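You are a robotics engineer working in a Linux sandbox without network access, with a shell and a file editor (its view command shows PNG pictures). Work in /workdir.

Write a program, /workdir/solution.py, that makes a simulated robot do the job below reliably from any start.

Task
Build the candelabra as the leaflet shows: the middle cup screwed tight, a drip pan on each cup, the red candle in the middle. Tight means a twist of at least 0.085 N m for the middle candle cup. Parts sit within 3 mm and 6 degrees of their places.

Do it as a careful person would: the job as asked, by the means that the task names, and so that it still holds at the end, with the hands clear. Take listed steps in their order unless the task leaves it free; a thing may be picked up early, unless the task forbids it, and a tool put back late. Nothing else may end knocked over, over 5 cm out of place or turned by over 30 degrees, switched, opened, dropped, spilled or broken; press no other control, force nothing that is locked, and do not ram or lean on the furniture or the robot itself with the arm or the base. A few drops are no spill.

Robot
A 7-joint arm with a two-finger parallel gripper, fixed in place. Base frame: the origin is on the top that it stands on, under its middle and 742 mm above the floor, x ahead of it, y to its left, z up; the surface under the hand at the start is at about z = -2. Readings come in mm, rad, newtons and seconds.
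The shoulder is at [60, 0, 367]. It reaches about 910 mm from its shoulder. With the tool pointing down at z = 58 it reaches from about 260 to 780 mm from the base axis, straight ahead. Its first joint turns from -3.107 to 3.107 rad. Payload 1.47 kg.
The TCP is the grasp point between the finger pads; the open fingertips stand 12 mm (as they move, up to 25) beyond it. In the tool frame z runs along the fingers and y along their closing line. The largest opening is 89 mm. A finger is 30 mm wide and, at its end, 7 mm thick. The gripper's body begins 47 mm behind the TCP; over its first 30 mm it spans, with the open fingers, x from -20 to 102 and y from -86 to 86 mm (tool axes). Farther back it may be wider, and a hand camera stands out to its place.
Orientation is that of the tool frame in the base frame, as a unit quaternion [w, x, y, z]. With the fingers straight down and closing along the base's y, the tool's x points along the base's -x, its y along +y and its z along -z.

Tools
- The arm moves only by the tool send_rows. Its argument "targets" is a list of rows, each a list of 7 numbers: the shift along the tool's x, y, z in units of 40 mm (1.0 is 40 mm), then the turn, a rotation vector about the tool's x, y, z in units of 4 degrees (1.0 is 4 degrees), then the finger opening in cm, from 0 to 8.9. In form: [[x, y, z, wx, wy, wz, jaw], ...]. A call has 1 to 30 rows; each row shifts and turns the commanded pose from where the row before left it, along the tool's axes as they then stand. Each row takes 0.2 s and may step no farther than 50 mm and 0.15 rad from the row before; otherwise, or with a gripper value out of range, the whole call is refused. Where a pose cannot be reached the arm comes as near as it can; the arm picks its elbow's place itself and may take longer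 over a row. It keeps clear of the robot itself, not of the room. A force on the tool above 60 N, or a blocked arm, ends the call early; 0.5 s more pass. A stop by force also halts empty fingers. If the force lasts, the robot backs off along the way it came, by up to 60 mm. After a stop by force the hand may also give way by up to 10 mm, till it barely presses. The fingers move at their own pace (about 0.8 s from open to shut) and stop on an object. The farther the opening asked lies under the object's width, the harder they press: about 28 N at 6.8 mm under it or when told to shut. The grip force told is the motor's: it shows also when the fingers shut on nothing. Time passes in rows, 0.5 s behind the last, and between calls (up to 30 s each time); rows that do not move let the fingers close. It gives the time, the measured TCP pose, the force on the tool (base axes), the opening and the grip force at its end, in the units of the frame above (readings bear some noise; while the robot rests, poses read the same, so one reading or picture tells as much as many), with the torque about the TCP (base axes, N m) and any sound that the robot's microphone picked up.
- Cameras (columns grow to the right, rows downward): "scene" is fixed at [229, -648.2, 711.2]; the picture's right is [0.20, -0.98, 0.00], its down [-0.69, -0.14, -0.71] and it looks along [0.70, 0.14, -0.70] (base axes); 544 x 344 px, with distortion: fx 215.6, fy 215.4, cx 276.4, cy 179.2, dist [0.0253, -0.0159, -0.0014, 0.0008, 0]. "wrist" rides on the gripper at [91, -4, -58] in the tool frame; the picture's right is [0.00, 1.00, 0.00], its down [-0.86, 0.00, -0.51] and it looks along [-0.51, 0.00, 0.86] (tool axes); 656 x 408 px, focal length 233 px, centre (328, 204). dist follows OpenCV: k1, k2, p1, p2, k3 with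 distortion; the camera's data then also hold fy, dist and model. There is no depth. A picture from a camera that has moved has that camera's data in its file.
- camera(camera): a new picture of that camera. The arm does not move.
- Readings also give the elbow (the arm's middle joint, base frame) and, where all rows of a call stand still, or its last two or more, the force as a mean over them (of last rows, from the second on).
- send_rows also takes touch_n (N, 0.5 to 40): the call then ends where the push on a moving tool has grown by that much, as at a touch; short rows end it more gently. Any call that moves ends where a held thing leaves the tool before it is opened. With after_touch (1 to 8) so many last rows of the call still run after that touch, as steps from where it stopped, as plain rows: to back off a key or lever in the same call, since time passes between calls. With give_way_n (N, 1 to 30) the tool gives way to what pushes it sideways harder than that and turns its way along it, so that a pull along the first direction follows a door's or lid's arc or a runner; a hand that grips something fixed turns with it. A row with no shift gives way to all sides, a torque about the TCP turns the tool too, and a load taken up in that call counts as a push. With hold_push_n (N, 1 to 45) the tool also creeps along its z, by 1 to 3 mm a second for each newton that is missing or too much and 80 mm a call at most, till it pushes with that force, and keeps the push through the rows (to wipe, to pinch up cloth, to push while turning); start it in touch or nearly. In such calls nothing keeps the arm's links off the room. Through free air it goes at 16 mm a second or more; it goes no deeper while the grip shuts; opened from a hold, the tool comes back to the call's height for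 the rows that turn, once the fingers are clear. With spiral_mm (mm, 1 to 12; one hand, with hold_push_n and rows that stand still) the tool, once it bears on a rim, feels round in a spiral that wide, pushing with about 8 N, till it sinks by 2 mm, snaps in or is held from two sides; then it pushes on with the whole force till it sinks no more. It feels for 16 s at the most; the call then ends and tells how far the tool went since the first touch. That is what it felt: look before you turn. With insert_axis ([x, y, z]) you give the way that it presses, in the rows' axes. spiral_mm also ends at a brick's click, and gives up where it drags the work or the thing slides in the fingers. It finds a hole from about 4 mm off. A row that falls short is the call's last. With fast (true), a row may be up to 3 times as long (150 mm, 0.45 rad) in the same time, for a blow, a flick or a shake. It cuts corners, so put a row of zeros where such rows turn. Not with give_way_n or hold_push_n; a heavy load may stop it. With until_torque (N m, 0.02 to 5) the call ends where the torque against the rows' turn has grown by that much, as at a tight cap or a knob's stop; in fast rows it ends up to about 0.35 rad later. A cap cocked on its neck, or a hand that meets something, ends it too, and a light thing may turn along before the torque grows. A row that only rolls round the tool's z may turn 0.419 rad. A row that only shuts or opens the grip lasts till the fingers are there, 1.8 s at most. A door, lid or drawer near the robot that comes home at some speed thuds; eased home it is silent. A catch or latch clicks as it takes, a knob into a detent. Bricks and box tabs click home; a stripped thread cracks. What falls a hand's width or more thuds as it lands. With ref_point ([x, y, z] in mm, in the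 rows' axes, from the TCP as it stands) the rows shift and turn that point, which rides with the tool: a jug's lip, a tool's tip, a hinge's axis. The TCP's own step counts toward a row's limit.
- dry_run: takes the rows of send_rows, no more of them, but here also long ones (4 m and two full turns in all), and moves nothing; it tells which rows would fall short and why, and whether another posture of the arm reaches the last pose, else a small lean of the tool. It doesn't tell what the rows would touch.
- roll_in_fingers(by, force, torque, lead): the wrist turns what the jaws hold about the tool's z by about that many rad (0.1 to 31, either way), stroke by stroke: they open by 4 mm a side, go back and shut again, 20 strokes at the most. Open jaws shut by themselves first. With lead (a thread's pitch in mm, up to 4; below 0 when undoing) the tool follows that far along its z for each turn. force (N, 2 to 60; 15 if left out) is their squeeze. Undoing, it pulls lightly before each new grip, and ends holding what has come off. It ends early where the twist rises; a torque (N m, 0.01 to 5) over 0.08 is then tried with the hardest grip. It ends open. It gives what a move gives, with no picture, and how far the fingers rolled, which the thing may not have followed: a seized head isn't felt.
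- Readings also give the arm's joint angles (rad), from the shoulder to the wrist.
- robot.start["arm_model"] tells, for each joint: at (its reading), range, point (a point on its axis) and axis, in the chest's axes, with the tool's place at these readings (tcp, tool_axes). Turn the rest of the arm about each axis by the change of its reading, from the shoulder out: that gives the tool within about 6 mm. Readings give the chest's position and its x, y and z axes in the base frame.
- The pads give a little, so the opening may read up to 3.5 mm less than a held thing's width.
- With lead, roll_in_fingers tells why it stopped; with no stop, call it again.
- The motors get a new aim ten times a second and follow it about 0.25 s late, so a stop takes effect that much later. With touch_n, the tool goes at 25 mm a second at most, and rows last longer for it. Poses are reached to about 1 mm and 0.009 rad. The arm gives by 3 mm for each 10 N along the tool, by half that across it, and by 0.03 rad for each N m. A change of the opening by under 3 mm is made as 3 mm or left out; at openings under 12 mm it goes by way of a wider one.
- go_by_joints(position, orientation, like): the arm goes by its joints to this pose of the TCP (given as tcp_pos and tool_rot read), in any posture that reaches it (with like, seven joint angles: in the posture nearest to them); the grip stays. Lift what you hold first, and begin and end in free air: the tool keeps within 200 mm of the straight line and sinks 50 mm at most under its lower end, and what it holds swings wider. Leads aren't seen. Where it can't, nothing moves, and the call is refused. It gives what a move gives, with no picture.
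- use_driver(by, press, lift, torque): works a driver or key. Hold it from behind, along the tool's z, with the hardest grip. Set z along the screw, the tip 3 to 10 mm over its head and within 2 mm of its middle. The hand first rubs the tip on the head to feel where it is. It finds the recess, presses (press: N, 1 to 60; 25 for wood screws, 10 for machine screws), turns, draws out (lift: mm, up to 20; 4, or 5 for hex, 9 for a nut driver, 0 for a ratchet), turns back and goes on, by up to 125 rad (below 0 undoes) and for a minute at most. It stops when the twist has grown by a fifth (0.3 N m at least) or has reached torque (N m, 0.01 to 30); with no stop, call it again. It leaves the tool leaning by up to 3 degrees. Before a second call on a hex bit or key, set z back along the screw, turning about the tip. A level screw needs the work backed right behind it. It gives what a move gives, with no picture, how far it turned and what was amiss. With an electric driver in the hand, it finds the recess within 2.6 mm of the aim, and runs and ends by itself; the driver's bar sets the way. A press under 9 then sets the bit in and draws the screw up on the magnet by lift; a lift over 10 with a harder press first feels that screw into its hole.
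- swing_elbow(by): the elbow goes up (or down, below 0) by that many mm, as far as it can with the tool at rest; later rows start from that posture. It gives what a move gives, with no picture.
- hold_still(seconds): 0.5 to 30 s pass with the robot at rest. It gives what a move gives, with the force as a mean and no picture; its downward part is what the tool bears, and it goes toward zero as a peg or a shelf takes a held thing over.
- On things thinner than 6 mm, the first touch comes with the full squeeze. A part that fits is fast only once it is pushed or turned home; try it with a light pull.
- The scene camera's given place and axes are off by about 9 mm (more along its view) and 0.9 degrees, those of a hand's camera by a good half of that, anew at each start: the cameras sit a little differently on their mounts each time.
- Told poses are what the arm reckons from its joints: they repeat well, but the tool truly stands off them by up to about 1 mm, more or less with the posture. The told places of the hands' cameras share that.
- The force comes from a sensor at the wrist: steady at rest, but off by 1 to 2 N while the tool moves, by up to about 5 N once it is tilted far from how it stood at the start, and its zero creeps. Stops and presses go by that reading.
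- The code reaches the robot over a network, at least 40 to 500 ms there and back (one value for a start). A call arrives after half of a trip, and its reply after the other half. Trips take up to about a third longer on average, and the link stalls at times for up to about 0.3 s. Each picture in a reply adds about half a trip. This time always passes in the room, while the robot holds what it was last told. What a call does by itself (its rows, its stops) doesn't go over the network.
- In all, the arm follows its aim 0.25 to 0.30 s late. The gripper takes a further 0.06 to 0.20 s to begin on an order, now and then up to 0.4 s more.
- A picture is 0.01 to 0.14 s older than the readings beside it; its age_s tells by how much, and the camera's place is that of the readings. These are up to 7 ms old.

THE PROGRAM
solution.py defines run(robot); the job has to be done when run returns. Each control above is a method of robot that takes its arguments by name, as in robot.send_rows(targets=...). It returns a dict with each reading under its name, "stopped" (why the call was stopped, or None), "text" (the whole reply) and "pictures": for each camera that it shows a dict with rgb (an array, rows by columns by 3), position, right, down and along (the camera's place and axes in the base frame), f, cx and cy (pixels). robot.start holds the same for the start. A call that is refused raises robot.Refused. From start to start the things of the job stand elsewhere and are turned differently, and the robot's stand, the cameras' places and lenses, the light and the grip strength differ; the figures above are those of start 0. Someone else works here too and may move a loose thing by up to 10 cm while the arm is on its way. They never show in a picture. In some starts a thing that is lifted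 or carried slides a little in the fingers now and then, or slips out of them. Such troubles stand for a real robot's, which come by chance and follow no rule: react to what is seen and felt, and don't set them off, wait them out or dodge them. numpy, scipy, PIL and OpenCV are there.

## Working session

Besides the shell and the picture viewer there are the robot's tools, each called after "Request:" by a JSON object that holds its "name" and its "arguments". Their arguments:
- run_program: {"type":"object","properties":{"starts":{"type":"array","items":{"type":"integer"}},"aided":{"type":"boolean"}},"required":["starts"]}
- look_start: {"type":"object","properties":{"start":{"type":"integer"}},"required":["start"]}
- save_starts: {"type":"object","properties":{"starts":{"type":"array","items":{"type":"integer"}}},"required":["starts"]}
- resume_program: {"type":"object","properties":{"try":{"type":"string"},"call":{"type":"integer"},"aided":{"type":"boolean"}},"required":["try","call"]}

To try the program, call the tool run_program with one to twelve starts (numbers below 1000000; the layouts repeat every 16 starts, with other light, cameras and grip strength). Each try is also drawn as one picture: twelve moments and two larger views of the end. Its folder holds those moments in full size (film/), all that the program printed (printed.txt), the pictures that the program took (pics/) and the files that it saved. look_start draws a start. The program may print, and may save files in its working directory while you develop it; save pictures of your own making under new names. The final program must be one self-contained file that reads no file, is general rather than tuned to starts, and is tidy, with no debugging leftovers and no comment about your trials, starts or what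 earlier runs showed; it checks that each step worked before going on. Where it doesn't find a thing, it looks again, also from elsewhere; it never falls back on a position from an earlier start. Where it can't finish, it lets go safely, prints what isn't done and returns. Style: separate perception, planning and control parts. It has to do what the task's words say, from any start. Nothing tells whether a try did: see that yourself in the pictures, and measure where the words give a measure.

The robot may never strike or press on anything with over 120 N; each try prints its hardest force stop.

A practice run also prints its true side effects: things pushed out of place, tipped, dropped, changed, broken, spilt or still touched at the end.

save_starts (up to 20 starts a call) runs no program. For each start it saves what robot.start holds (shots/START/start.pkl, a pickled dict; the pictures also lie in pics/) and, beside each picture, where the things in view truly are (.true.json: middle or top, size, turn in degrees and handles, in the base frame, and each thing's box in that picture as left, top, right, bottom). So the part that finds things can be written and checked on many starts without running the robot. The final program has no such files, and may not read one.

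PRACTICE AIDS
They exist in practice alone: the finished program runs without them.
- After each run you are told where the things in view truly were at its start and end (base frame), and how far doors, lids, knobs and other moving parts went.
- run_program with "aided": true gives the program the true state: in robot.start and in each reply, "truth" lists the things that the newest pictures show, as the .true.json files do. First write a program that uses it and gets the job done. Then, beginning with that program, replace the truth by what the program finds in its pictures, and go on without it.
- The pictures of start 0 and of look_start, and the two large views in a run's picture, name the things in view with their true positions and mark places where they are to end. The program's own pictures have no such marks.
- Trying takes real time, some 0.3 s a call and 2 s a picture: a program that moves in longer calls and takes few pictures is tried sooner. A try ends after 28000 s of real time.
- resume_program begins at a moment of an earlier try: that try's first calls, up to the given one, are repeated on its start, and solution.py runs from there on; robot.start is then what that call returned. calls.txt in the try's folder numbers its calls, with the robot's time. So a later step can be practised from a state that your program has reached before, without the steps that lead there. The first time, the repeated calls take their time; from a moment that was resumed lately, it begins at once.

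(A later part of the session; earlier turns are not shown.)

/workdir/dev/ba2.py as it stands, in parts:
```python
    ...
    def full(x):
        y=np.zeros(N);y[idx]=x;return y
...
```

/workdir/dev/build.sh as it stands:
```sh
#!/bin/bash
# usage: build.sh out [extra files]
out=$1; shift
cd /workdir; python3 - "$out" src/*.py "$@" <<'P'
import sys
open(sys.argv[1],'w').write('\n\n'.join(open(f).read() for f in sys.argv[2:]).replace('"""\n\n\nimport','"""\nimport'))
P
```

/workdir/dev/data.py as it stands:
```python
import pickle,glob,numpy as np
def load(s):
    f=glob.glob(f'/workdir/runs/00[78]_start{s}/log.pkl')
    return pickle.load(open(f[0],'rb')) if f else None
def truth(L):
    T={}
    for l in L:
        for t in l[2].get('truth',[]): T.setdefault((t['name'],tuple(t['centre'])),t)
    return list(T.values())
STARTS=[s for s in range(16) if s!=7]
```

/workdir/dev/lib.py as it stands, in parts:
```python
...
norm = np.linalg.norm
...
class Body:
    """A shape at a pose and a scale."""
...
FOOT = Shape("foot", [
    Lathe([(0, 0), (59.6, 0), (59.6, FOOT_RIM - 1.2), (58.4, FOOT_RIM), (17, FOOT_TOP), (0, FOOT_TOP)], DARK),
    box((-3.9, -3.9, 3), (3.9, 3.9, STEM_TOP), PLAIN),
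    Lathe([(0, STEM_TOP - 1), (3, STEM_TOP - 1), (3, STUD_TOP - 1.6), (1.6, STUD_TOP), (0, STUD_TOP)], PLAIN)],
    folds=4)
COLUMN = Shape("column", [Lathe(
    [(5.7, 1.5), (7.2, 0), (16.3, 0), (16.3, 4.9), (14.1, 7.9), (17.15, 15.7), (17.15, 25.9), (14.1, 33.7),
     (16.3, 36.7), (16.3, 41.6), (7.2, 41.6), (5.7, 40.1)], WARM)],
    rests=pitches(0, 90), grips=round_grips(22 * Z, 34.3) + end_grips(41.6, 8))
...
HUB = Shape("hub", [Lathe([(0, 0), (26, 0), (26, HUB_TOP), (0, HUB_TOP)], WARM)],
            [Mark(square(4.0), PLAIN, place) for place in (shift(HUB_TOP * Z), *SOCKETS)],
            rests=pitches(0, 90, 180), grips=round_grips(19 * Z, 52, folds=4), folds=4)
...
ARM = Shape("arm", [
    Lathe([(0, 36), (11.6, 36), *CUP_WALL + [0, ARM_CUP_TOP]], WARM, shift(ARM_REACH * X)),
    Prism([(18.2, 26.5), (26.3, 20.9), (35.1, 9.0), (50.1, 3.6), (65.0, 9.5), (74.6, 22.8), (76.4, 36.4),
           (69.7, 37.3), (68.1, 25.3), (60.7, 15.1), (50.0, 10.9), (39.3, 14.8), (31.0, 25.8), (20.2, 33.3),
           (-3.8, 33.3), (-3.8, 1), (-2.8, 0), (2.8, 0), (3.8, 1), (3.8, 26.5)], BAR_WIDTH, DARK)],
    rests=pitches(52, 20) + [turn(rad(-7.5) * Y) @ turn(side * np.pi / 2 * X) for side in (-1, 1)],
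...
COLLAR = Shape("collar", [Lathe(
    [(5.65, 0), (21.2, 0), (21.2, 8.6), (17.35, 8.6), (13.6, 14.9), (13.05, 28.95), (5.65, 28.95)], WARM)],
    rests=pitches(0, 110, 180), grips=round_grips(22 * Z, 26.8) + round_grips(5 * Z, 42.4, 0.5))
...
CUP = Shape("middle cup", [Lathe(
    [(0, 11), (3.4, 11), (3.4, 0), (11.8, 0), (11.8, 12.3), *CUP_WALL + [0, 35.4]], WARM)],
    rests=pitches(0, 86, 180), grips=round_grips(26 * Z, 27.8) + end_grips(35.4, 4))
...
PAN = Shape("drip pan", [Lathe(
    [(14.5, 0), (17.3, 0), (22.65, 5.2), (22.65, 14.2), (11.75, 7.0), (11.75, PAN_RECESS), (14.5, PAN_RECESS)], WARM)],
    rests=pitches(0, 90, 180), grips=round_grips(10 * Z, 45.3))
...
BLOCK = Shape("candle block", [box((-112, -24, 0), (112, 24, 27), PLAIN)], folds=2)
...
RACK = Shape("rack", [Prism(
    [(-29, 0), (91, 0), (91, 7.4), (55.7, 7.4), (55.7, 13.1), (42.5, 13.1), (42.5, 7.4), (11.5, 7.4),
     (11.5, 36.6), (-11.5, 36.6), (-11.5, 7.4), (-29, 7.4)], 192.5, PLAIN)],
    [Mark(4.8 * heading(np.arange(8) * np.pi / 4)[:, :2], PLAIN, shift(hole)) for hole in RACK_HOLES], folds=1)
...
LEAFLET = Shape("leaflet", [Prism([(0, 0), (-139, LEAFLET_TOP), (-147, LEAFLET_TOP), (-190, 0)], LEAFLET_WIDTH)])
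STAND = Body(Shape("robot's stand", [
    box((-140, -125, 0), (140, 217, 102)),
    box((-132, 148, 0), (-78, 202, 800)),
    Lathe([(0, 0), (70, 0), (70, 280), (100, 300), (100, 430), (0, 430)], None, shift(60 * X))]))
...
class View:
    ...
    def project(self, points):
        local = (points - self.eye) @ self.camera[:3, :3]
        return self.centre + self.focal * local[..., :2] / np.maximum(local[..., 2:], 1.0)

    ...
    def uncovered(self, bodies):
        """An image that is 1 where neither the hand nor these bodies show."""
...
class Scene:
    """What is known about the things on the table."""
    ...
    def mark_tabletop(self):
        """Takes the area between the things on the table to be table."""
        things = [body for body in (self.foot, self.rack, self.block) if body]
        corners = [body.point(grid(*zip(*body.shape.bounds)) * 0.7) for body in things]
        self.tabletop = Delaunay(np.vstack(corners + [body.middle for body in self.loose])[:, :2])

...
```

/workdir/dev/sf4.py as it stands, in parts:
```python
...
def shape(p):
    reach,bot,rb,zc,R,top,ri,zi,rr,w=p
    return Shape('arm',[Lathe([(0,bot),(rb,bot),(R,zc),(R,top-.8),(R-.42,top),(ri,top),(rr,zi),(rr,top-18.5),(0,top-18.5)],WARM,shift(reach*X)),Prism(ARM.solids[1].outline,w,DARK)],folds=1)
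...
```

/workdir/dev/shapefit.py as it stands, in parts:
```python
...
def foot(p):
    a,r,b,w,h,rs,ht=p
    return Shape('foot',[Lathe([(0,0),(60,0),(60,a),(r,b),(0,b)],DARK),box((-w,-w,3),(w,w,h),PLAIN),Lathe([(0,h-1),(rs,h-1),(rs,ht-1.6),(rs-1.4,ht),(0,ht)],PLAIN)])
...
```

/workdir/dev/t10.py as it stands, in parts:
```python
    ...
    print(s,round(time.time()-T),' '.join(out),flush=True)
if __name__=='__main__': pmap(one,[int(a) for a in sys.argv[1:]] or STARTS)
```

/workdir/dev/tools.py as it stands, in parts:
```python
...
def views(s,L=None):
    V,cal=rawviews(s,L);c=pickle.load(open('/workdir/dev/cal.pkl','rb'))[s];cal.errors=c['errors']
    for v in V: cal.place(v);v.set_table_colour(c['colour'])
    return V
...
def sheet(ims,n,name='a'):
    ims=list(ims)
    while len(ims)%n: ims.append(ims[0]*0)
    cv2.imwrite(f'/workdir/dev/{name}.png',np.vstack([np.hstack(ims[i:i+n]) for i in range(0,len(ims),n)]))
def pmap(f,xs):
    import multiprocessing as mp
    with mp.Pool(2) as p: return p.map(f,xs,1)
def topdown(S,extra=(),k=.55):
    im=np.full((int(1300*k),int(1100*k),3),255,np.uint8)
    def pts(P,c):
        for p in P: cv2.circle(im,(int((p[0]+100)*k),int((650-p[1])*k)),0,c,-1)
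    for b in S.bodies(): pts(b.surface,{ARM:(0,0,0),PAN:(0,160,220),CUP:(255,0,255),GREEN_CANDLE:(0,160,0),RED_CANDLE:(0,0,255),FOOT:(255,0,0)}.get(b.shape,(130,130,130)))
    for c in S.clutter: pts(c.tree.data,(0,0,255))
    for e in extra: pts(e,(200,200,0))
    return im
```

```bash
cd /workdir && cat src/42_space.py; cat dev/debug.py; cat dev/t16.py; grep -n "def " dev/tools.py; cat dev/ed.py
```

```text
def packed(low, high, radius, spacing):
    """Balls (x, y, z, radius) that fill a box."""
    inner = np.add(low, radius), np.subtract(high, radius)
    centres = grid(*[np.linspace(a, b, int(np.ceil((b - a) / spacing)) + 1) for a, b in zip(*inner)])
    return np.c_[centres, np.full(len(centres), radius)]


FINGER_BALLS = np.vstack([
    packed((-15.5, 0, -1), (15.5, 7.3, 0), 0.5, 10),
    packed((-15.5, 0, -41), (15.5, 7.5, -1), 3.75, 7),
    packed((-8, 6, -41), (8, 14, -11), 4, 8),
    *[packed((-15, 0, z - 9), (15, y, z + 9), 9, 12) for y, z in ((22, -47), (36, -58), (49, -69))]])
PALM_BALLS = np.vstack([
    packed((-27, -52, -85), (27, 52, -46), 12, 15),
    packed((-40, -54, -160), (40, 54, -80), 28, 26),
    packed((-62, -20, -123), (-22, 20, -83), 20, 20),
    packed((64, -28, -106), (116, 20, -48), 14, 15),
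    [(x, 0, z, 20) for x, z in ((45, -115), (62, -103))],
    [(0, 0, z, 50) for z in (-180, -210, -240, -270)]])


@cache
def hand_balls(opening):
    finger = FINGER_BALLS + [0, opening / 2, finger_reach(opening), 0]
    return np.vstack([PALM_BALLS, finger, finger * [1, -1, 1, 1]])


@cache
def outermost_balls(opening):
    """Those of the hand's balls that can be the first to meet a plane."""
    balls = hand_balls(opening)
    directions = unit(grid(np.linspace(-3, 3, 25), np.linspace(-1, 1, 9), [1]))
    return balls[np.unique((directions @ balls[:, :3].T + balls[:, 3]).argmax(1))]


def body_balls(body):
    return np.pad(body.surface[::2], ((0, 0), (0, 1)))


def lean_costs(tools):
    """Prefers a tool that points straight down; rules out one that lies flat or closes up and down."""
    lean = np.arccos(np.clip(-tools[..., 2, 2], -1, 1))
    cant, camera_down = abs(tools[..., 2, 1]), np.maximum(-tools[..., 2, 0], 0)
    return np.where((lean < rad(85)) & (cant < 0.8), lean ** 2 + lean ** 8 / 8 + 0.3 * camera_down + 2 * cant, np.inf)


def open_way(tools, way):
    """The nearest way to this one by which open fingers come off a part without brushing it."""
    closing = tools[..., :3, 1]
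    return norm(way) * unit(way - dot(way, closing)[..., None] * closing)


class Space:
    """Measures how much room is left between the robot and the things round it."""

    AMPLE, LEAST = 25.0, 3.0

    def __init__(self, kinematics, table, obstacles, shunned=()):
        self.kinematics, self.table, self.obstacles, self.shunned = kinematics, table, obstacles, shunned

    def gaps(self, centres, radii):
        """For each set of balls, its distance from the nearest obstacle. The table, being well known, counts double."""
        gaps = np.minimum(2 * (centres[..., 2] - radii - self.table), self.AMPLE)
        middles = centres.mean(1)
        extents = (norm(centres[0] - middles[0], axis=1) + radii).max() + self.AMPLE
        for body in self.obstacles:
            sets = np.flatnonzero(norm(middles - body.middle, axis=1) < extents + body.radius)
            offsets = centres[sets] - body.middle
            near, ball = np.nonzero(np.einsum("npi,npi->np", offsets, offsets) < (body.radius + radii + self.AMPLE) ** 2)
            if len(near):
                index = sets[near], ball
                gaps[index] = np.minimum(gaps[index], body.distance(centres[index]) - radii[ball])
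        return gaps.min(1)

    def tool_gaps(self, tools, balls):
        return self.gaps(apply_each(tools, balls[:, :3]), balls[:, 3]) if len(tools) else np.zeros(0)

    def arm_gaps(self, joints):
        return self.gaps(*self.kinematics.balls(joints)) if len(joints) else np.zeros(0)

    @classmethod
    def crowding(cls, gaps):
        return np.where(gaps < cls.LEAST, np.inf, 1.5 * ramp(gaps, 14, cls.LEAST) ** 2)

    def misgivings(self, tools):
        """A cost for poses like those at which something has gone wrong."""
        scales = np.array([0.9, 0.9, 0.9, 50])
        return sum(2.5 * np.exp(-(((tools - pose) / scales) ** 2).sum((-1, -2))) for pose in self.shunned)

    def rough_costs(self, tools, opening):
        """A quick lower bound on the shaft costs, by the lean, the table and the arm's length alone."""
        costs = np.where(self.kinematics.within_reach(tools), lean_costs(tools), np.inf)
        free, balls = np.isfinite(costs), outermost_balls(opening)
        heights = tools[free][:, 2] @ np.c_[balls[:, :3], np.ones(len(balls))].T - balls[:, 3]
        costs[free] += self.crowding(2 * (heights.min(1) - self.table))
        return costs

    def shaft_costs(self, tools, way, openings):
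        """How hard it is to work at these poses, and to come and go by this straight way."""
        gaps = np.where(np.isfinite(self.rough_costs(tools, openings[0])), self.AMPLE, 0)
        for share, is_open in ((0, True), (0, False), (0.3, True), (0.5, False), (1, True), (1, False)):
            free = gaps >= self.LEAST
            moved = shift(share * (open_way(tools[free], way) if is_open else way)) @ tools[free]
            gaps[free] = np.minimum(gaps[free], self.tool_gaps(moved, hand_balls(openings[is_open])))
        costs = self.crowding(gaps) + lean_costs(tools) + self.misgivings(tools)
        free = np.isfinite(costs)
        if free.any():
            low, reaches_low = self.kinematics.solve(tools[free])
            high, reaches_high = self.kinematics.solve(shift(way) @ tools[free], low, 8)
            strain = np.maximum(self.kinematics.strain(low), self.kinematics.strain(high))
            crowding = self.crowding(np.minimum(self.arm_gaps(low), self.arm_gaps(high)) - 6)
            smooth = abs(high - low).max(1) < 0.9
            costs[free] += np.where(reaches_low & reaches_high & smooth, strain + crowding, np.inf)
        return costs

    def sweep(self, start, goal, balls):
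        """The room round the hand and the room round the arm along a straight way through joint space."""
        joints = self.kinematics.between(start, goal)
        return np.array([self.tool_gaps(self.kinematics.forward(joints), balls), self.arm_gaps(joints)])

    def climb(self, joints, balls, level):
        """A posture with the hand above this level, on the way to which it comes near nothing new; None if there is none."""
        tool = self.kinematics.forward(joints[None])[0]
        lift = level - (apply(tool, balls[:, :3])[:, 2] - balls[:, 3]).min()
        if lift < 2:
            return joints
        slants = np.vstack([ORIGIN, -tool[:3, 2] * [1, 1, 0], 0.6 * heading(np.arange(6) * np.pi / 3)])
        postures = self.kinematics.solve(shift(lift * (Z + slants)) @ tool, joints, 10)[0]
        postures[:, 6] = (wrap(postures[:, 6] - joints[6]) + joints[6]).clip(self.kinematics.low[6], self.kinematics.high[6])
        for posture in postures:
            gaps = self.sweep(joints, posture, balls)
            if (gaps.min(1) >= np.minimum(gaps[:, 0] - 1.5, 8)).all():
                return posture
        return None

    def route(self, start, goal, balls, floor):
        """Two postures, over the start and over the goal, between which the hand can cruise above this floor."""
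        if self.sweep(goal, goal, balls).min() < 1:
            return None
        airspace = Space(self.kinematics, floor, self.obstacles)
        for level in floor + np.array([15, 40, 70, 110, 160, 220]):
            up, down = (self.climb(end, balls, level) for end in (start, goal))
            if up is not None and down is not None:
                gaps = airspace.sweep(up, down, balls)
                if (gaps.min(1) >= np.clip(gaps[:, [0, -1]].min(1) - 3, self.LEAST, 20)).all():
                    return up, down
        return None
# ---------------- development hooks ----------------
import pickle, time, os, sys, traceback, io
np.set_printoptions(suppress=True, linewidth=200, precision=2)
_LOG = None
def log(*a):
    global _LOG
    _LOG = _LOG or open('log.txt', 'w')
    print(f'[{D.calls}]', *a, file=_LOG, flush=True)
class D:
    calls = 0; truth = []; views = 0; t0 = time.time(); last = None
_STATIC = [FOOT, COLUMN, HUB, ARM, COLLAR, CUP, PAN, *CANDLES, BLOCK, RACK, LEAFLET, STAND, *SEATS]
_STATIC += [g for s in _STATIC[:9] for g in s.grips]
class _P(pickle.Pickler):
    def persistent_id(s, o):
        if isinstance(o, Spy): return 'robot'
        if isinstance(o, (Shape, Seat, Body, Grip)):
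            for i, x in enumerate(_STATIC):
                if x is o: return str(i)
    def reducer_override(s, o):
        if type(o).__name__ in globals() and globals()[type(o).__name__] is type(o) and type(o).__module__ == Body.__module__:
            d = {k: v for k, v in vars(o).items() if k not in ('image', 'colours', 'clear', 'features', 'surface', 'distance_table')}
            if 'known_grasps' in d: d['known_grasps'] = {}
            return eval, (f'__new_{type(o).__name__}',), d
        return NotImplemented
class _U(pickle.Unpickler):
    robot = None
    def persistent_load(s, i): return s.robot if i == 'robot' else _STATIC[int(i)]
    def find_class(s, m, n):
        if n == 'eval': return lambda name: object.__new__(globals()[name[6:]])
        return super().find_class(m, n)
def dump(o, f):
    with open(f, 'wb') as h: _P(h).dump(o)
def undump(f, robot=None):
    u = _U(open(f, 'rb')); u.robot = robot; return u.load()
class Spy:
    def __init__(s, r): s.r = r; s.start = r.start; s.Refused = r.Refused; D.truth = r.start.get('truth', [])
    def __getattr__(s, n):
        def f(**k):
            try: o = getattr(s.r, n)(**k)
            except s.Refused as e: log('REFUSED', n, e); raise
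            D.calls += 1
            if n == 'camera': D.truth = o.get('truth', []); return o
            x = ''
            if n == 'go_by_joints': x = f"dq={abs(np.array(k['like']) - o['joint angles']).max():.2f} dp={norm(np.array(k['position']) - o['tcp_pos']):.1f}"
            elif n == 'send_rows': x = f"n={len(k['targets'])} sum={np.sum(k['targets'], 0)[:3] * 40} { {a: b for a, b in k.items() if a != 'targets'} or ''}"
            elif n != 'hold_still': x = str(k)
            extra = {a: b for a, b in o.items() if a[:4] not in ('join', 'mean', 'stop') and a not in ('stopped', 'text', 'clock', 'tcp_pos', 'tool_rot', 'ft_force', 'torque', 'gripper_width', 'gripper_force', 'joint angles', 'elbow', 'pictures', 'truth', 'chest position', 'chest axes')}
            log('   ', n[:4], x, f"t={o['clock']:.0f} p={np.array(o['tcp_pos'])} F={np.array(o['ft_force'])} w={o['gripper_width']}", (o['stopped'] or '').replace('the force on the tool changed by as much as was asked; the commanded pose now lies on the row', 'TOUCH')[:150], extra or '', o['text'] if n == 'roll_in_fingers' or 'spiral_mm' in k else '')
            return o
        return f
def vs_truth(b):
    if not D.truth: return ''
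    t = min(D.truth, key=lambda t: norm(b.middle - t['centre']))
    return f"| {t['name']} err={b.middle - t['centre']} tilt={t['tilt']} yaw={t['yaw']}" if norm(b.middle - t['centre']) < 30 else ''
def show(o):
    if isinstance(o, Body): return f"<{o.shape.name} {o.middle} s={o.scale:.3f} tilt={np.degrees(angle_between(o.axis, Z)):.1f} yaw={np.degrees(yaw_of(o.pose[:3, 0])):.1f} {vs_truth(o)}>"
    if isinstance(o, Seat): return o.name
    if isinstance(o, View): return f'v{o.number}'
    if isinstance(o, Goals): return f'goals{len(o.poses)}'
    if isinstance(o, Pick): return f"Pick(cost={o.cost:.1f} grip={o.grip.place[:3, 3]} at={o.grasp[:3, 3]} z={o.grasp[:3, 2]} x={o.grasp[:3, 0]} way={o.way} {'seat' if o.goals.seats else 'table'})"
    if isinstance(o, (list, tuple)): return '[' + ' '.join(map(show, o)) + ']'
    if isinstance(o, np.ndarray) and o.shape == (4, 4): return f'P{o[:3, 3]}'
    if isinstance(o, np.ndarray) and o.size > 8: return '~'
    if isinstance(o, float): return f'{o:.2f}'
    return str(o)
def trace(cls, *names, after=None, args=True):
    for n in names:
        if not hasattr(cls, n): continue
        def w(s, *a, _f=getattr(cls, n), _n=n, **k):
            t = time.process_time()
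            try: r = _f(s, *a, **k)
            except Setback as e: log(_n, 'SETBACK', e); raise
            t = time.process_time() - t
            log(_n, show(a) if args else '', '->', show(r), after(s, *a) if after else '', f'cpu={t:.1f}' if t > 1 else '')
            return r
        setattr(cls, n, w)
def _view(s, _f=Observer.view):
    v = _f(s); v.number = D.views; D.views += 1; D.last = v
    os.makedirs('v', exist_ok=True); dump((v, s.scene, s.arm.hold, D.truth), f'v/{v.number}.pkl'); log('view', v.number)
    return v
Observer.view = _view
trace(Scene, 'update', 'find_work', 'forget_moved')
trace(Scene, 'search', after=lambda s, *a: f'missing={[x.name for x in s.missing()]}', args=False)
trace(Scene, 'follow_work', 'measure_foot', after=lambda s, *a: show(s.foot))
trace(Scene, 'follow_seat', after=lambda s, seat, *a: show(s.seat_pose(seat)))
def _over(s, seat, views, *a, _f=Scene.part_over):
    p = _f(s, seat, views, *a)
    if p:
        q = p.at(s.seat_pose(seat)); log('SEAT', seat.name, len(views), f'share={Agreement(p, views, s.near(p.middle, [s.mounted.get(seat)])).share:.2f} misfit={s.misfit(seat, p):.2f} off={(p.middle - q.middle) @ q.pose[:3, :3]} deg={np.degrees(angle_between(p.axis, q.axis)):.1f}', vs_truth(p))
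    else: log('SEAT', seat.name, len(views), None)
    return p
Scene.part_over = _over
def _follow(s, v, *a, _f=Hold.follow):
    p = s.part.pose; r = _f(s, v, *a); log('hold', show(r), 'moved', (s.part.pose - p)[:3, 3], 'deg', np.degrees(rotvec_of(s.part.pose @ inverse(p))), show(s.body(v.tool))); return r
Hold.follow = _follow
trace(Planner, 'pick', args=False)
trace(Handler, 'grasp', 'release', 'put_down', 'insert', 'screw', 'tighten', 'run_down', args=False)
trace(Handler, 'lower', after=lambda s, pose, g, f, *a: f'at {f} N dev={((s.arm.held.position - pose[:3, 3]) * [1, 1, 0] @ pose[:3, :3])[:2]} rel={((s.arm.held.position - s.scene.foot.position) * [1, 1, 0] @ pose[:3, :3])[:2]}', args=False)
trace(Observer, 'review', 'search', 'find_work', 'confirm', args=False)
trace(Builder, 'fetch', 'deliver', args=False)
def _advance(s, _f=Builder.advance):
    log('=== advance', show(s.scene.open_seats()[:1]), f'real={time.time() - D.t0:.0f} cpu={time.process_time():.0f}'); keep, s.observer.survey_views = s.observer.survey_views, []
    dump(s, f'v/state{D.calls}.pkl'); s.observer.survey_views = keep
    return _f(s)
Builder.advance = _advance
_run = run
def run(robot):
    try: _run(Spy(robot))
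    except Exception as e: log(traceback.format_exc()); print('CRASH', repr(e))
def resume(robot, path):
    r = Spy(robot); b = undump(path, r); b.observer.survey = lambda: None
    b.observer.survey = int; b.arm.rest(); return b
from tools import *
import glob
for run,call in (('022_start0',262),('022_start7',187)):
    f=min(glob.glob(f'/workdir/runs/{run}/v/state*.pkl'),key=lambda f:abs(int(f.split('state')[1][:-4])-call));b=undump(f);P,S=b.planner,b.scene
    goals=P.seat_goals(S.open_seats());sp=P.space();rows=[]
    for g in P.grasps(ARM):
        c=g.costs_for(goals)
        if not len(c) or g.grip.round: continue
        k=np.argsort(c)[:150]
        put=sp.shaft_costs(goals.poses[None]@g.poses[k],goals.height*Z,g.openings)
        for i,p in zip(k,put):
            if np.isfinite(p.min()) and g.poses[i,0,0,0]>0: rows.append((c[i]+p.min(),c[i],g.leverage[i],p,g.grip.place[:3,3],g.poses[i,0,:3,3],g.poses[i,0,:3,2]))
    for r in sorted(rows,key=lambda r:r[0])[:6]: print('%.1f %.1f lev %.1f'%r[:3],*r[3:])
    print(len(rows))
    if run=='022_start0':
        G=S.foot.position+grid(np.arange(-500,500,10),np.arange(-500,500,10),[0]);im=topdown(S,[G[S.on_table(G)]])
        sc=cv2.resize(cv2.imread('/workdir/start0/pics/000_scene.png'),(1131,715));cv2.imwrite('/workdir/dev/a.png',np.hstack([im,sc]))
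7:def start(s): return pickle.load(open(f'/workdir/shots/{s%16}/start.pkl','rb'))
8:def rawviews(s,L=None):
16:def views(s,L=None):
20:def overlay(v,b,size=440,others=(),half=None,gamma=.8,flip=False):
29:def whole(v,bs,k=1):
39:def sheet(ims,n,name='a'):
43:def pmap(f,xs):
46:def topdown(S,extra=(),k=.55):
48:    def pts(P,c):
def sub(p,*pairs):
    p='/workdir/'+p;s=open(p).read()
    for a,b in zip(pairs[::2],pairs[1::2]):
        assert a in s,(p,a);s=s.replace(a,b)
    open(p,'w').write(s)
def between(p,a,b,new):
    p='/workdir/'+p;s=open(p).read();i=s.index(a);j=s.index(b,i+1) if b else len(s)
    open(p,'w').write(s[:i]+new+s[j:])
```

```bash
cd /workdir && sed -n 1,6p dev/tools.py; sed -n 43,60p dev/tools.py; sed -i 's/c\.tree\.data/c.surface/' dev/tools.py; cat src/34_search.py | sed -n '/^def coloured_spots/,/^class Identifier/p' | head -60; sed -n '/^def find_clutter/,$p' src/34_search.py; sed -n '/^def table_colour_round/,/^def /p' src/34_search.py
```

```text
import sys,os,time;sys.path.insert(0,'/workdir/dev')
os.environ['OPENBLAS_NUM_THREADS']='1'
from data import *
from lib import *
import lib
np.set_printoptions(suppress=True,linewidth=170,precision=2)
def pmap(f,xs):
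    import multiprocessing as mp
    with mp.Pool(2) as p: return p.map(f,xs,1)
def topdown(S,extra=(),k=.55):
    im=np.full((int(1300*k),int(1100*k),3),255,np.uint8)
    def pts(P,c):
        for p in P: cv2.circle(im,(int((p[0]+100)*k),int((650-p[1])*k)),0,c,-1)
    for b in S.bodies(): pts(b.surface,{ARM:(0,0,0),PAN:(0,160,220),CUP:(255,0,255),GREEN_CANDLE:(0,160,0),RED_CANDLE:(0,0,255),FOOT:(255,0,0)}.get(b.shape,(130,130,130)))
    for c in S.clutter: pts(c.tree.data,(0,0,255))
    for e in extra: pts(e,(200,200,0))
    return im
def coloured_spots(views, centre, half, foot, screens):
    """Places where something of a part's size and colour is, each with the parts that it could be."""
    volume = Volume(views, centre, half, foot.position[2] + np.arange(8, 110, 8), 5, screens)
    for colour, shapes in ((GREEN, [GREEN_CANDLE]), (RED, [RED_CANDLE]), (WARM, [HUB, COLUMN, COLLAR, PAN, CUP, ARM])):
        for spot in volume.peaks(volume.blobs(volume.agreed[..., colour], 10, 25), 0.09, 20)[:30]:
            yield spot, shapes


def find_block(candles, views, foot, screens):
    """The block in which these upright candles stand."""
    blocks = []
    feet = np.array([[*candle.middle[:2], foot.position[2]] for candle in candles])
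    for a, b in itertools.combinations(feet, 2):
        for hole in BLOCK_HOLES:
            block = Body(BLOCK, shift(a) @ turn(yaw_of(b - a) * Z) @ shift(-foot.scale * hole[0] * X), foot.scale)
            filled = (cKDTree(block.point(BLOCK_HOLES)).query(feet)[0] < 9).sum()
            blocks.append((filled + norm(b - a) / 1000, block))
    most = max([2] + [filled for filled, _ in blocks])
    return likeliest([block for filled, block in blocks if filled == most], views, [*screens, *candles], 0)


def enclosure(points):
    """An upright prism round a cloud of points."""
    points = (points[:, None] + grid(*[(-6, 6)] * 3)).reshape(-1, 3)
    outline = cv2.convexHull(points[:, :2].astype(np.float32))[:, 0]
    return Body(Shape("clutter", [Prism(outline, 2 * points[:, 2].max(), None, turn(-np.pi / 2 * X))]))


def find_clutter(views, foot, screens, known):
    """The strongly coloured things that are no parts of the kit."""
    volume = Volume(views, foot.position, 650, foot.position[2] + np.arange(10, 101, 10), 10, screens)
    solid = volume.agreed[..., WARM:].max(-1) > 0.55
    points = volume.points[solid]
    solid[solid] = cKDTree(np.vstack([body.surface[:, :2] for body in known])).query(points[:, :2])[0] > 15
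    labels, count = ndimage.label(solid, np.ones((3, 3, 3)))
    clouds = (volume.points[labels == label + 1] for label in range(count))
    return [enclosure(cloud) for cloud in clouds if len(cloud) > 60]
def find_clutter(views, foot, screens, known):
    """The strongly coloured things that are no parts of the kit."""
    volume = Volume(views, foot.position, 650, foot.position[2] + np.arange(10, 101, 10), 10, screens)
    solid = volume.agreed[..., WARM:].max(-1) > 0.55
    points = volume.points[solid]
    solid[solid] = cKDTree(np.vstack([body.surface[:, :2] for body in known])).query(points[:, :2])[0] > 15
    labels, count = ndimage.label(solid, np.ones((3, 3, 3)))
    clouds = (volume.points[labels == label + 1] for label in range(count))
    return [enclosure(cloud) for cloud in clouds if len(cloud) > 60]
def table_colour_round(foot, views):
    ring = foot.point(90 * heading(np.linspace(0, 2 * np.pi, 60)))
    return np.median(np.vstack([sample(view.image, view.project(ring))[sample(view.clear, view.project(ring)) > 0]
                                for view in views]), 0)


def find_rack(views, foot, screens):
```

```bash
cd /workdir && sed -n '/^class View/,/^def /p' src/30_view.py; dev/build.sh dev/lib.py dev/debug.py; cd dev && timeout 200 python3 t16.py
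```

```text
class View:
    """A picture of the wrist camera, and where the camera and the hand stood."""

    def __init__(self, picture, joints, opening):
        self.rgb, self.focal = picture["rgb"], picture["f"]
        self.centre = np.array([picture["cx"], picture["cy"]]) - 0.5
        self.told = axes_frame(picture["down"], picture["along"], picture["position"])
        self.joints, self.opening = joints, opening
        self.camera = self.tool = self.held = None
        self.table_colour = np.array([190.0, 175.0, 150.0])

    @property
    def eye(self):
        return self.camera[:3, 3]

    @cached_property
    def hand(self):
        return [fingers_at(self.tool, self.opening)]

    def project(self, points):
        local = (points - self.eye) @ self.camera[:3, :3]
        return self.centre + self.focal * local[..., :2] / np.maximum(local[..., 2:], 1.0)

    def directions(self, pixels):
        """The rays through the pixels, in the camera's axes."""
        return unit(np.insert((pixels - self.centre) / self.focal, 2, 1.0, axis=-1))

    def frames(self, pixels, border=3):
        return (abs(pixels - self.centre) < self.centre - border).all(-1)

    def millimetres_per_pixel(self, point):
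        return max(dot(point - self.eye, self.camera[:3, 2]), 40) / self.focal

    def hidden(self, points, bodies, depth=0.3):
        rays, lengths = unit(self.eye - points), norm(self.eye - points, axis=1)
        result = np.zeros(len(points), bool)
        for body in bodies:
            result |= body.crossed(points, rays, 0.5 + 3 * max(-depth, 0), lengths, depth)
        return result

    def uncovered(self, bodies):
        """An image that is 1 where neither the hand nor these bodies show."""
        mask = np.ones(self.rgb.shape[:2], np.uint8)
        for body in [*self.hand, *bodies]:
            for solid in body.shape.solids:
                points = body.point(apply(solid.pose, solid.surface(20)))
                points = points[dot(points - self.eye, self.camera[:3, 2]) > 15]
                if len(points):
                    cv2.fillConvexPoly(mask, cv2.convexHull(self.project(points).astype(np.int32)), 0)
        mask[[0, -1]] = mask[:, [0, -1]] = 0
        return cv2.erode(mask, np.ones((7, 7), np.uint8))

    @cached_property
    def clear(self):
        return self.uncovered([])

    @cached_property
    def image(self):
        return cv2.GaussianBlur(self.rgb.astype(np.float32), (0, 0), 0.7)

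    @cached_property
    def features(self):
        """The rays to distinctive spots, and how each spot looks."""
        sift = cv2.SIFT_create(1200, contrastThreshold=0.02, enable_precise_upscale=True)
        spots, looks = sift.detectAndCompute(cv2.cvtColor(self.rgb, cv2.COLOR_RGB2GRAY), self.clear)
        if not spots:
            return (), ()
        return self.directions(np.array([spot.pt for spot in spots])), unit(np.sqrt(looks)).astype(np.float32)

    def set_table_colour(self, colour):
        self.table_colour = colour
        vars(self).pop("colours", None)

    @cached_property
    def colours(self):
        """How well each pixel fits DARK, WARM, GREEN and RED, judged against the table's colour."""
        level = np.log((self.image + 8) / (self.table_colour + 8).astype(np.float32))
        warmth, redness = level[..., 0] - level[..., 2], level[..., 0] - level[..., 1]
        light = np.maximum(self.image[..., 0], self.image[..., 1])
        shade = light / np.percentile(light[::4, ::4], 80)
        red = ramp(redness, 0.3, 0.55) * ramp(redness - 0.5 * warmth, 0.0, 0.15)
        green = ramp(-redness, 0.04, 0.13) * ramp(0.5 * warmth - redness, 0.05, 0.15)
        warm = ramp(warmth + 0.5 * redness, 0.14, 0.65)
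        dark = ramp(shade, 0.68, 0.48) * ramp(warmth, 0.35, 0.15) * (1 - green)
        return cv2.merge([channel.astype(np.float32) for channel in (dark, warm, green, red)])

    def colour_at(self, pixels, colour):
        values = sample(self.colours, pixels)
        index = np.broadcast_to(np.minimum(colour, RED), values.shape[:-1])
        return np.take_along_axis(values, index[..., None], -1)[..., 0]


def sample(image, pixels):
1.3 1.0 lev 2.9 [0.34 0.24 0.23 0.31] [33.   0.  17.6] [35.72  0.   28.34] [ 0.12 -0.   -0.99]
1.4 0.6 lev 2.7 [1.27 0.84 0.91 1.31] [33.   0.  17.6] [34.22  0.   28.02] [ 0.29 -0.   -0.96]
1.6 0.5 lev 2.5 [1.26 1.17 1.16 1.24] [33.   0.  17.6] [29.77  0.   27.61] [ 0.12 -0.   -0.99]
1.7 1.4 lev 3.0 [0.34 0.24 0.24 0.31] [33.   0.  17.6] [35.11  0.   33.3 ] [ 0.12 -0.   -0.99]
1.9 0.7 lev 2.5 [1.27 1.17 1.16 1.24] [33.   0.  17.6] [29.16  0.   32.57] [ 0.12 -0.   -0.99]
1.9 1.0 lev 2.8 [1.46 0.9  1.   1.57] [33.   0.  17.6] [32.76  0.   32.8 ] [ 0.29 -0.   -0.96]
37
1.2 0.6 lev 2.7 [0.64 0.64 0.76 0.74] [33.   0.  17.6] [32.95  0.   26.83] [ 0.12 -0.   -0.99]
1.6 1.2 lev 3.0 [1.08 1.17 0.43 0.43] [33.   0.  17.6] [34.47  0.   26.88] [-0.05 -0.   -1.  ]
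1.8 0.2 lev 2.5 [1.65 1.8   inf  inf] [33.   0.  17.6] [31.45  0.   26.51] [ 0.29 -0.   -0.96]
2.2 0.5 lev 2.3 [1.74 1.74 1.89 1.88] [33.   0.  17.6] [26.99  0.   26.1 ] [ 0.12 -0.   -0.99]
2.3 2.0 lev 3.1 [0.3  0.29 0.58 0.54] [45.   0.   9.1] [38.08  0.   21.88] [ 0.17 -0.   -0.98]
2.3 1.6 lev 2.6 [0.67 0.67 1.02 1.  ] [45.   0.   9.1] [32.96  0.   25.04] [ 0.17 -0.   -0.98]
37
```

View /workdir/dev/a.png

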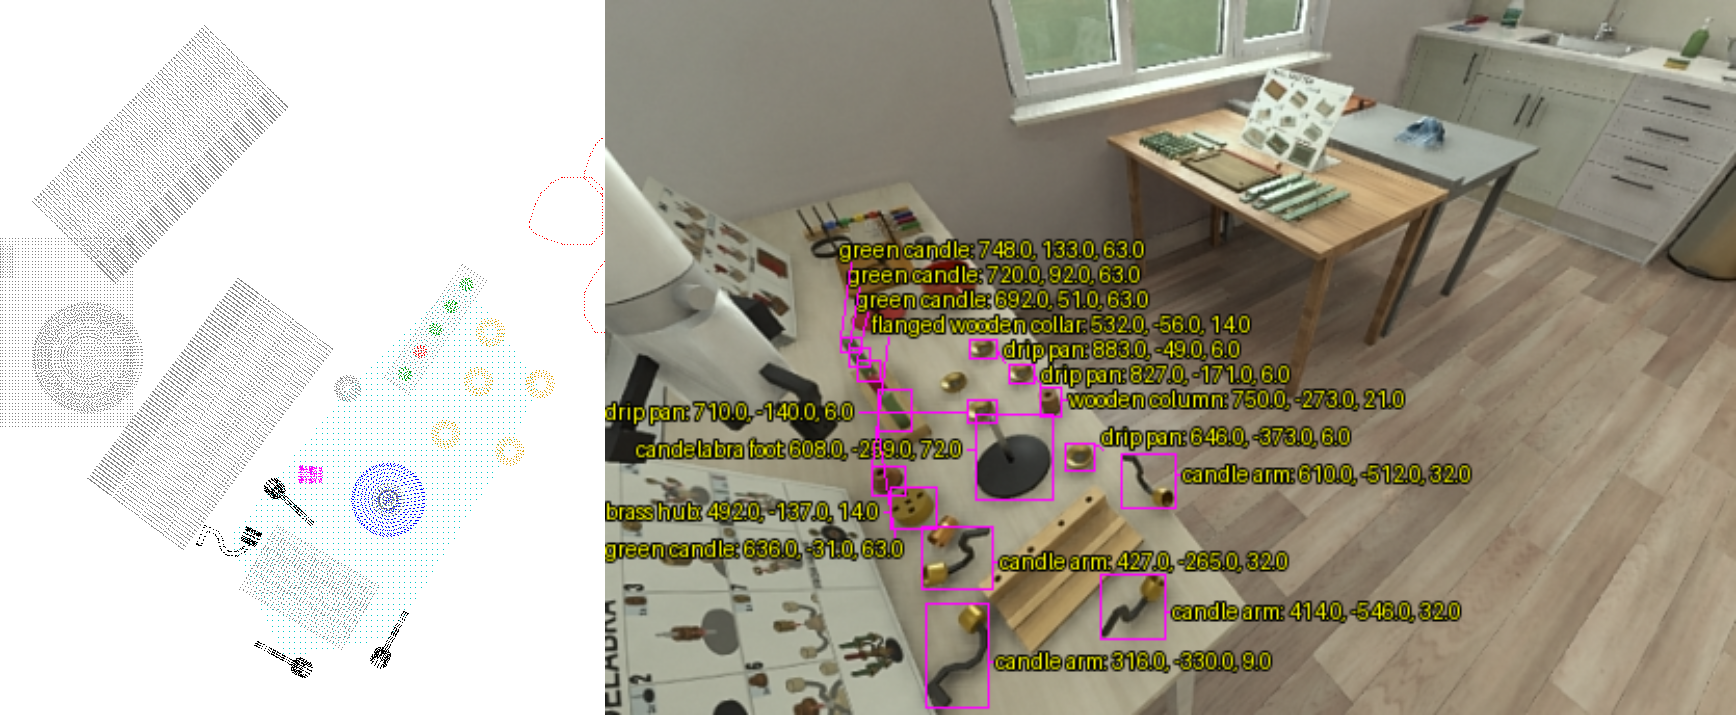

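```bash
cd /workdir && for r in 019_start7 022_start0 022_start7; do echo == $r; grep -E "\] (lower|insert|release|put_down)" runs/$r/log.txt | awk '{ if ($2=="lower") printf "%s@%s ", $4, $6; else print $2,$3,$4 }' | cut -c1-330; done; sed -n '/^class Agreement/,$p' src/30_view.py
```

```text
== 019_start7
24.81@1.5 -0.39@4.5 25.35@1.5 -0.80@4.5 26.30@1.5 26.09@1.5 24.48@4.5 15.44@4.5 15.24@4.5 15.95@4.5 -0.92@4.5 26.70@1.5 27.00@1.5 27.36@1.5 25.08@1.5 -0.72@4.5 24.49@1.5 -0.45@4.5 24.68@1.5 17.88@4.5 17.52@4.5 17.42@4.5 17.47@4.5 -0.24@4.5 23.39@1.5 -1.60@4.5 25.36@1.5 -0.91@4.5 15.51@1.5 1.76@4.5 24.60@1.5 -4.73@4.5 
== 022_start0
37.49@1.5 0.70@6.0 release -> None
insert -> True
69.98@1.5 68.90@1.5 69.84@1.5 69.50@1.5 69.99@1.5 70.40@1.5 70.16@1.5 69.39@1.5 72.55@1.5 76.85@1.5 0.79@6.0 release -> None
insert -> True
0.72@1.5 release -> None
put_down -> None
0.71@1.5 release -> None
insert -> True
29.83@1.5 28.63@1.5 0.31@2.8 release -> None
insert -> True
0.64@1.5 release -> None
insert -> True
== 022_start7
0.39@1.5 release -> None
insert -> True
64.55@1.5 63.92@1.5 45.01@1.5 0.43@6.0 release -> None
insert -> True
1.28@1.5 release -> None
put_down -> None
25.65@1.5 -0.54@2.8 release -> None
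insert -> True
27.87@1.5 28.70@1.5 28.81@1.5 28.85@1.5 27.62@1.5 27.22@2.8 26.92@2.8 26.31@2.8 25.73@2.8 25.39@2.8 -2.44@2.8 release -> None
insert -> True
-0.04@1.5 release -> None
put_down -> None
0.24@1.5 release -> None
put_down -> None
20.51@1.5 -5.23@6.0 release -> None
insert -> True
22.01@1.5 -0.43@2.8 release -> None
insert -> True
30.20@1.5 29.26@1.5 29.29@1.5 29.02@1.5 29.31@1.5 27.29@1.5 1.30@2.8 release -> None
insert -> True
class Agreement:
    """How far the views bear out a body's edges, in place and in colour."""

    def __init__(self, body, views, others=(), tolerance=1.0):
        self.borne = self.seen = 0.0
        for view in views:
            outline = Outline(view, body, others)
            offsets, weights = outline.match(2 * tolerance)
            inside = view.colour_at(outline.pixels - 2 * outline.normals, outline.colour)
            inside = np.where(outline.colour == PLAIN, 1, ramp(inside, -0.08, 0.3))
            value = np.where(outline.contour, 1.0, 0.4)
            self.borne += (value * inside * ramp(weights, 0, 0.2) * np.exp(-0.5 * (offsets / tolerance) ** 2)).sum()
            self.seen += value.sum()
        self.share = self.borne / (self.seen + 5)
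        self.evidence = self.borne - 0.6 * self.seen
```

```bash
cd /workdir && cat dev/t7.py; ls -la dev/*.pkl; sed -n '/^class Shape/,$p' src/20_solids.py | grep -E "^class|def |self\.[a-z_, .]* = " | head -60
```

```text
from tools import *
C=pickle.load(open('cal.pkl','rb'))
NM={'wooden column':'column','brass hub':'hub','candle arm':'arm','flanged wooden collar':'collar','middle candle cup':'middle cup'}
def one(s):
    t0=time.time();V=views(s)[:11];c=C[s];foot=Body(FOOT,*c['foot']);sc=[Body(LEAFLET,*p) for p in c['leaf']]+[STAND];rack=Body(RACK,c['rack'],foot.scale)
    S=Scene();S.foot=foot;S.screens=sc;S.rack=rack;un=S.search(V,foot.position,480);found=S.loose
    cl=find_clutter(V,foot,sc,S.bodies(sc));print('clutter',[(c.middle.round().tolist(),c.tree.n) for c in cl],S.block and S.block.position.round()) if len(sys.argv)>1 else 0
    T=[t for t in truth(load(s)[:11]) if 'foot' not in t['name']];bad=[]
    for t in T:
        b=min(found,key=lambda b:norm(b.middle-t['centre']));d=norm(b.middle-t['centre'])
        if d>4 or b.shape.name!=NM.get(t['name'],t['name']) or abs(np.degrees(angle_between(b.axis,Z))-t['tilt'])>8: bad.append((t['name'],t['centre'],t['tilt'])+((b.shape.name,round(d),round(float(b.axis[2]),1)) if d<40 else ('none',round(min(norm(np.array(un)-t['centre'],axis=1))) if un else 0)))
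    print(s,[sum(b.shape is x for b in found) for x in (COLUMN,HUB,ARM,COLLAR,CUP,PAN,*CANDLES)],'un',len(un),round(time.time()-t0),bad[:2],flush=True)
    return [(b.shape.name,b.pose) for b in found],S.block and S.block.pose,[c.tree.data for c in cl]
S=[int(a) for a in sys.argv[1:]] or STARTS
R=pmap(one,S)
if S==STARTS: pickle.dump(dict(zip(S,R)),open('parts.pkl','wb'))
-rw-r--r-- 1 agent agent   1322 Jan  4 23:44 dev/ba.pkl
-rw-r--r-- 1 agent agent   1922 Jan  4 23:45 dev/ba2.pkl
-rw-r--r-- 1 agent agent  12375 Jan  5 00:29 dev/cal.pkl
-rw-r--r-- 1 agent agent 852764 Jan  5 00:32 dev/parts.pkl
class Shape:
    def __init__(self, name, solids, marks=(), rests=(), grips=(), folds=ROUND):
        self.name, self.solids, self.marks = name, list(solids), list(marks)
        self.rests, self.grips, self.folds = rests, grips, folds
    def bounds(self):
    def surface(self):
    def middle(self):
    def height(self):
class Body:
    def __init__(self, shape, pose=np.eye(4), scale=1.0):
        self.shape, self.pose, self.scale = shape, pose, scale
    def at(self, pose):
    def point(self, local):
    def position(self):
    def axis(self):
    def middle(self):
    def radius(self):
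    def surface(self):
    def local(self, solid, points):
    def distance(self, points):
    def crossed(self, origins, directions, near, far, depth):
    def edges(self, eye, spacing):
def compound(name, bodies, pose):
```

```bash
cd /workdir/dev && cat > t17.py <<'E'
from tools import *
C=pickle.load(open('cal.pkl','rb'));PP=pickle.load(open('parts.pkl','rb'))
SH={s.name:s for s in (COLUMN,HUB,ARM,COLLAR,CUP,PAN,*CANDLES)}
def scene(s):
    c=C[s];S=Scene();S.foot=foot=Body(FOOT,*c['foot']);S.screens=[STAND]+[Body(LEAFLET,*p) for p in c['leaf']];S.rack=Body(RACK,c['rack'],foot.scale)
    S.loose=[Body(SH[n],p,foot.scale) for n,p in PP[s][0]]
    S.block=Body(BLOCK,PP[s][1],foot.scale) if PP[s][1] is not None else None
    S.mark_tabletop();return S
def one(s):
    S=scene(s);V=views(s)[:11];k=3.2
    xs=np.arange(-100,1100,k);ys=np.arange(750,-750,-k);G=np.stack([*np.meshgrid(xs,ys),np.full((len(ys),len(xs)),S.table)],-1)
    acc=np.zeros(G.shape);W=np.zeros(G.shape[:2])
    for v in V:
        p=v.project(G).astype(np.float32);m=cv2.remap(v.uncovered(S.screens),p[...,0],p[...,1],0)*(1e3/norm(G-v.eye,axis=-1))**8
        acc+=cv2.remap(v.rgb,p[...,0],p[...,1],1)*m[...,None];W+=m
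    im=np.ascontiguousarray((acc/(W[...,None]+1e-9)).astype(np.uint8)[...,::-1])
    px=lambda P:np.c_[(P[:,0]+100)/k,(750-P[:,1])/k].astype(np.int32)
    cv2.polylines(im,[cv2.convexHull(px(S.tabletop.points))],True,(255,0,0))
    for b in S.screens: cv2.polylines(im,[cv2.convexHull(px(b.surface))],True,(0,0,255))
    cv2.putText(im,str(s),(5,20),0,.7,(0,255,255),2);return im
if __name__=='__main__':
    sheet(pmap(one,STARTS),5)
E
timeout 300 python3 t17.py
```

```text
(no output)
```

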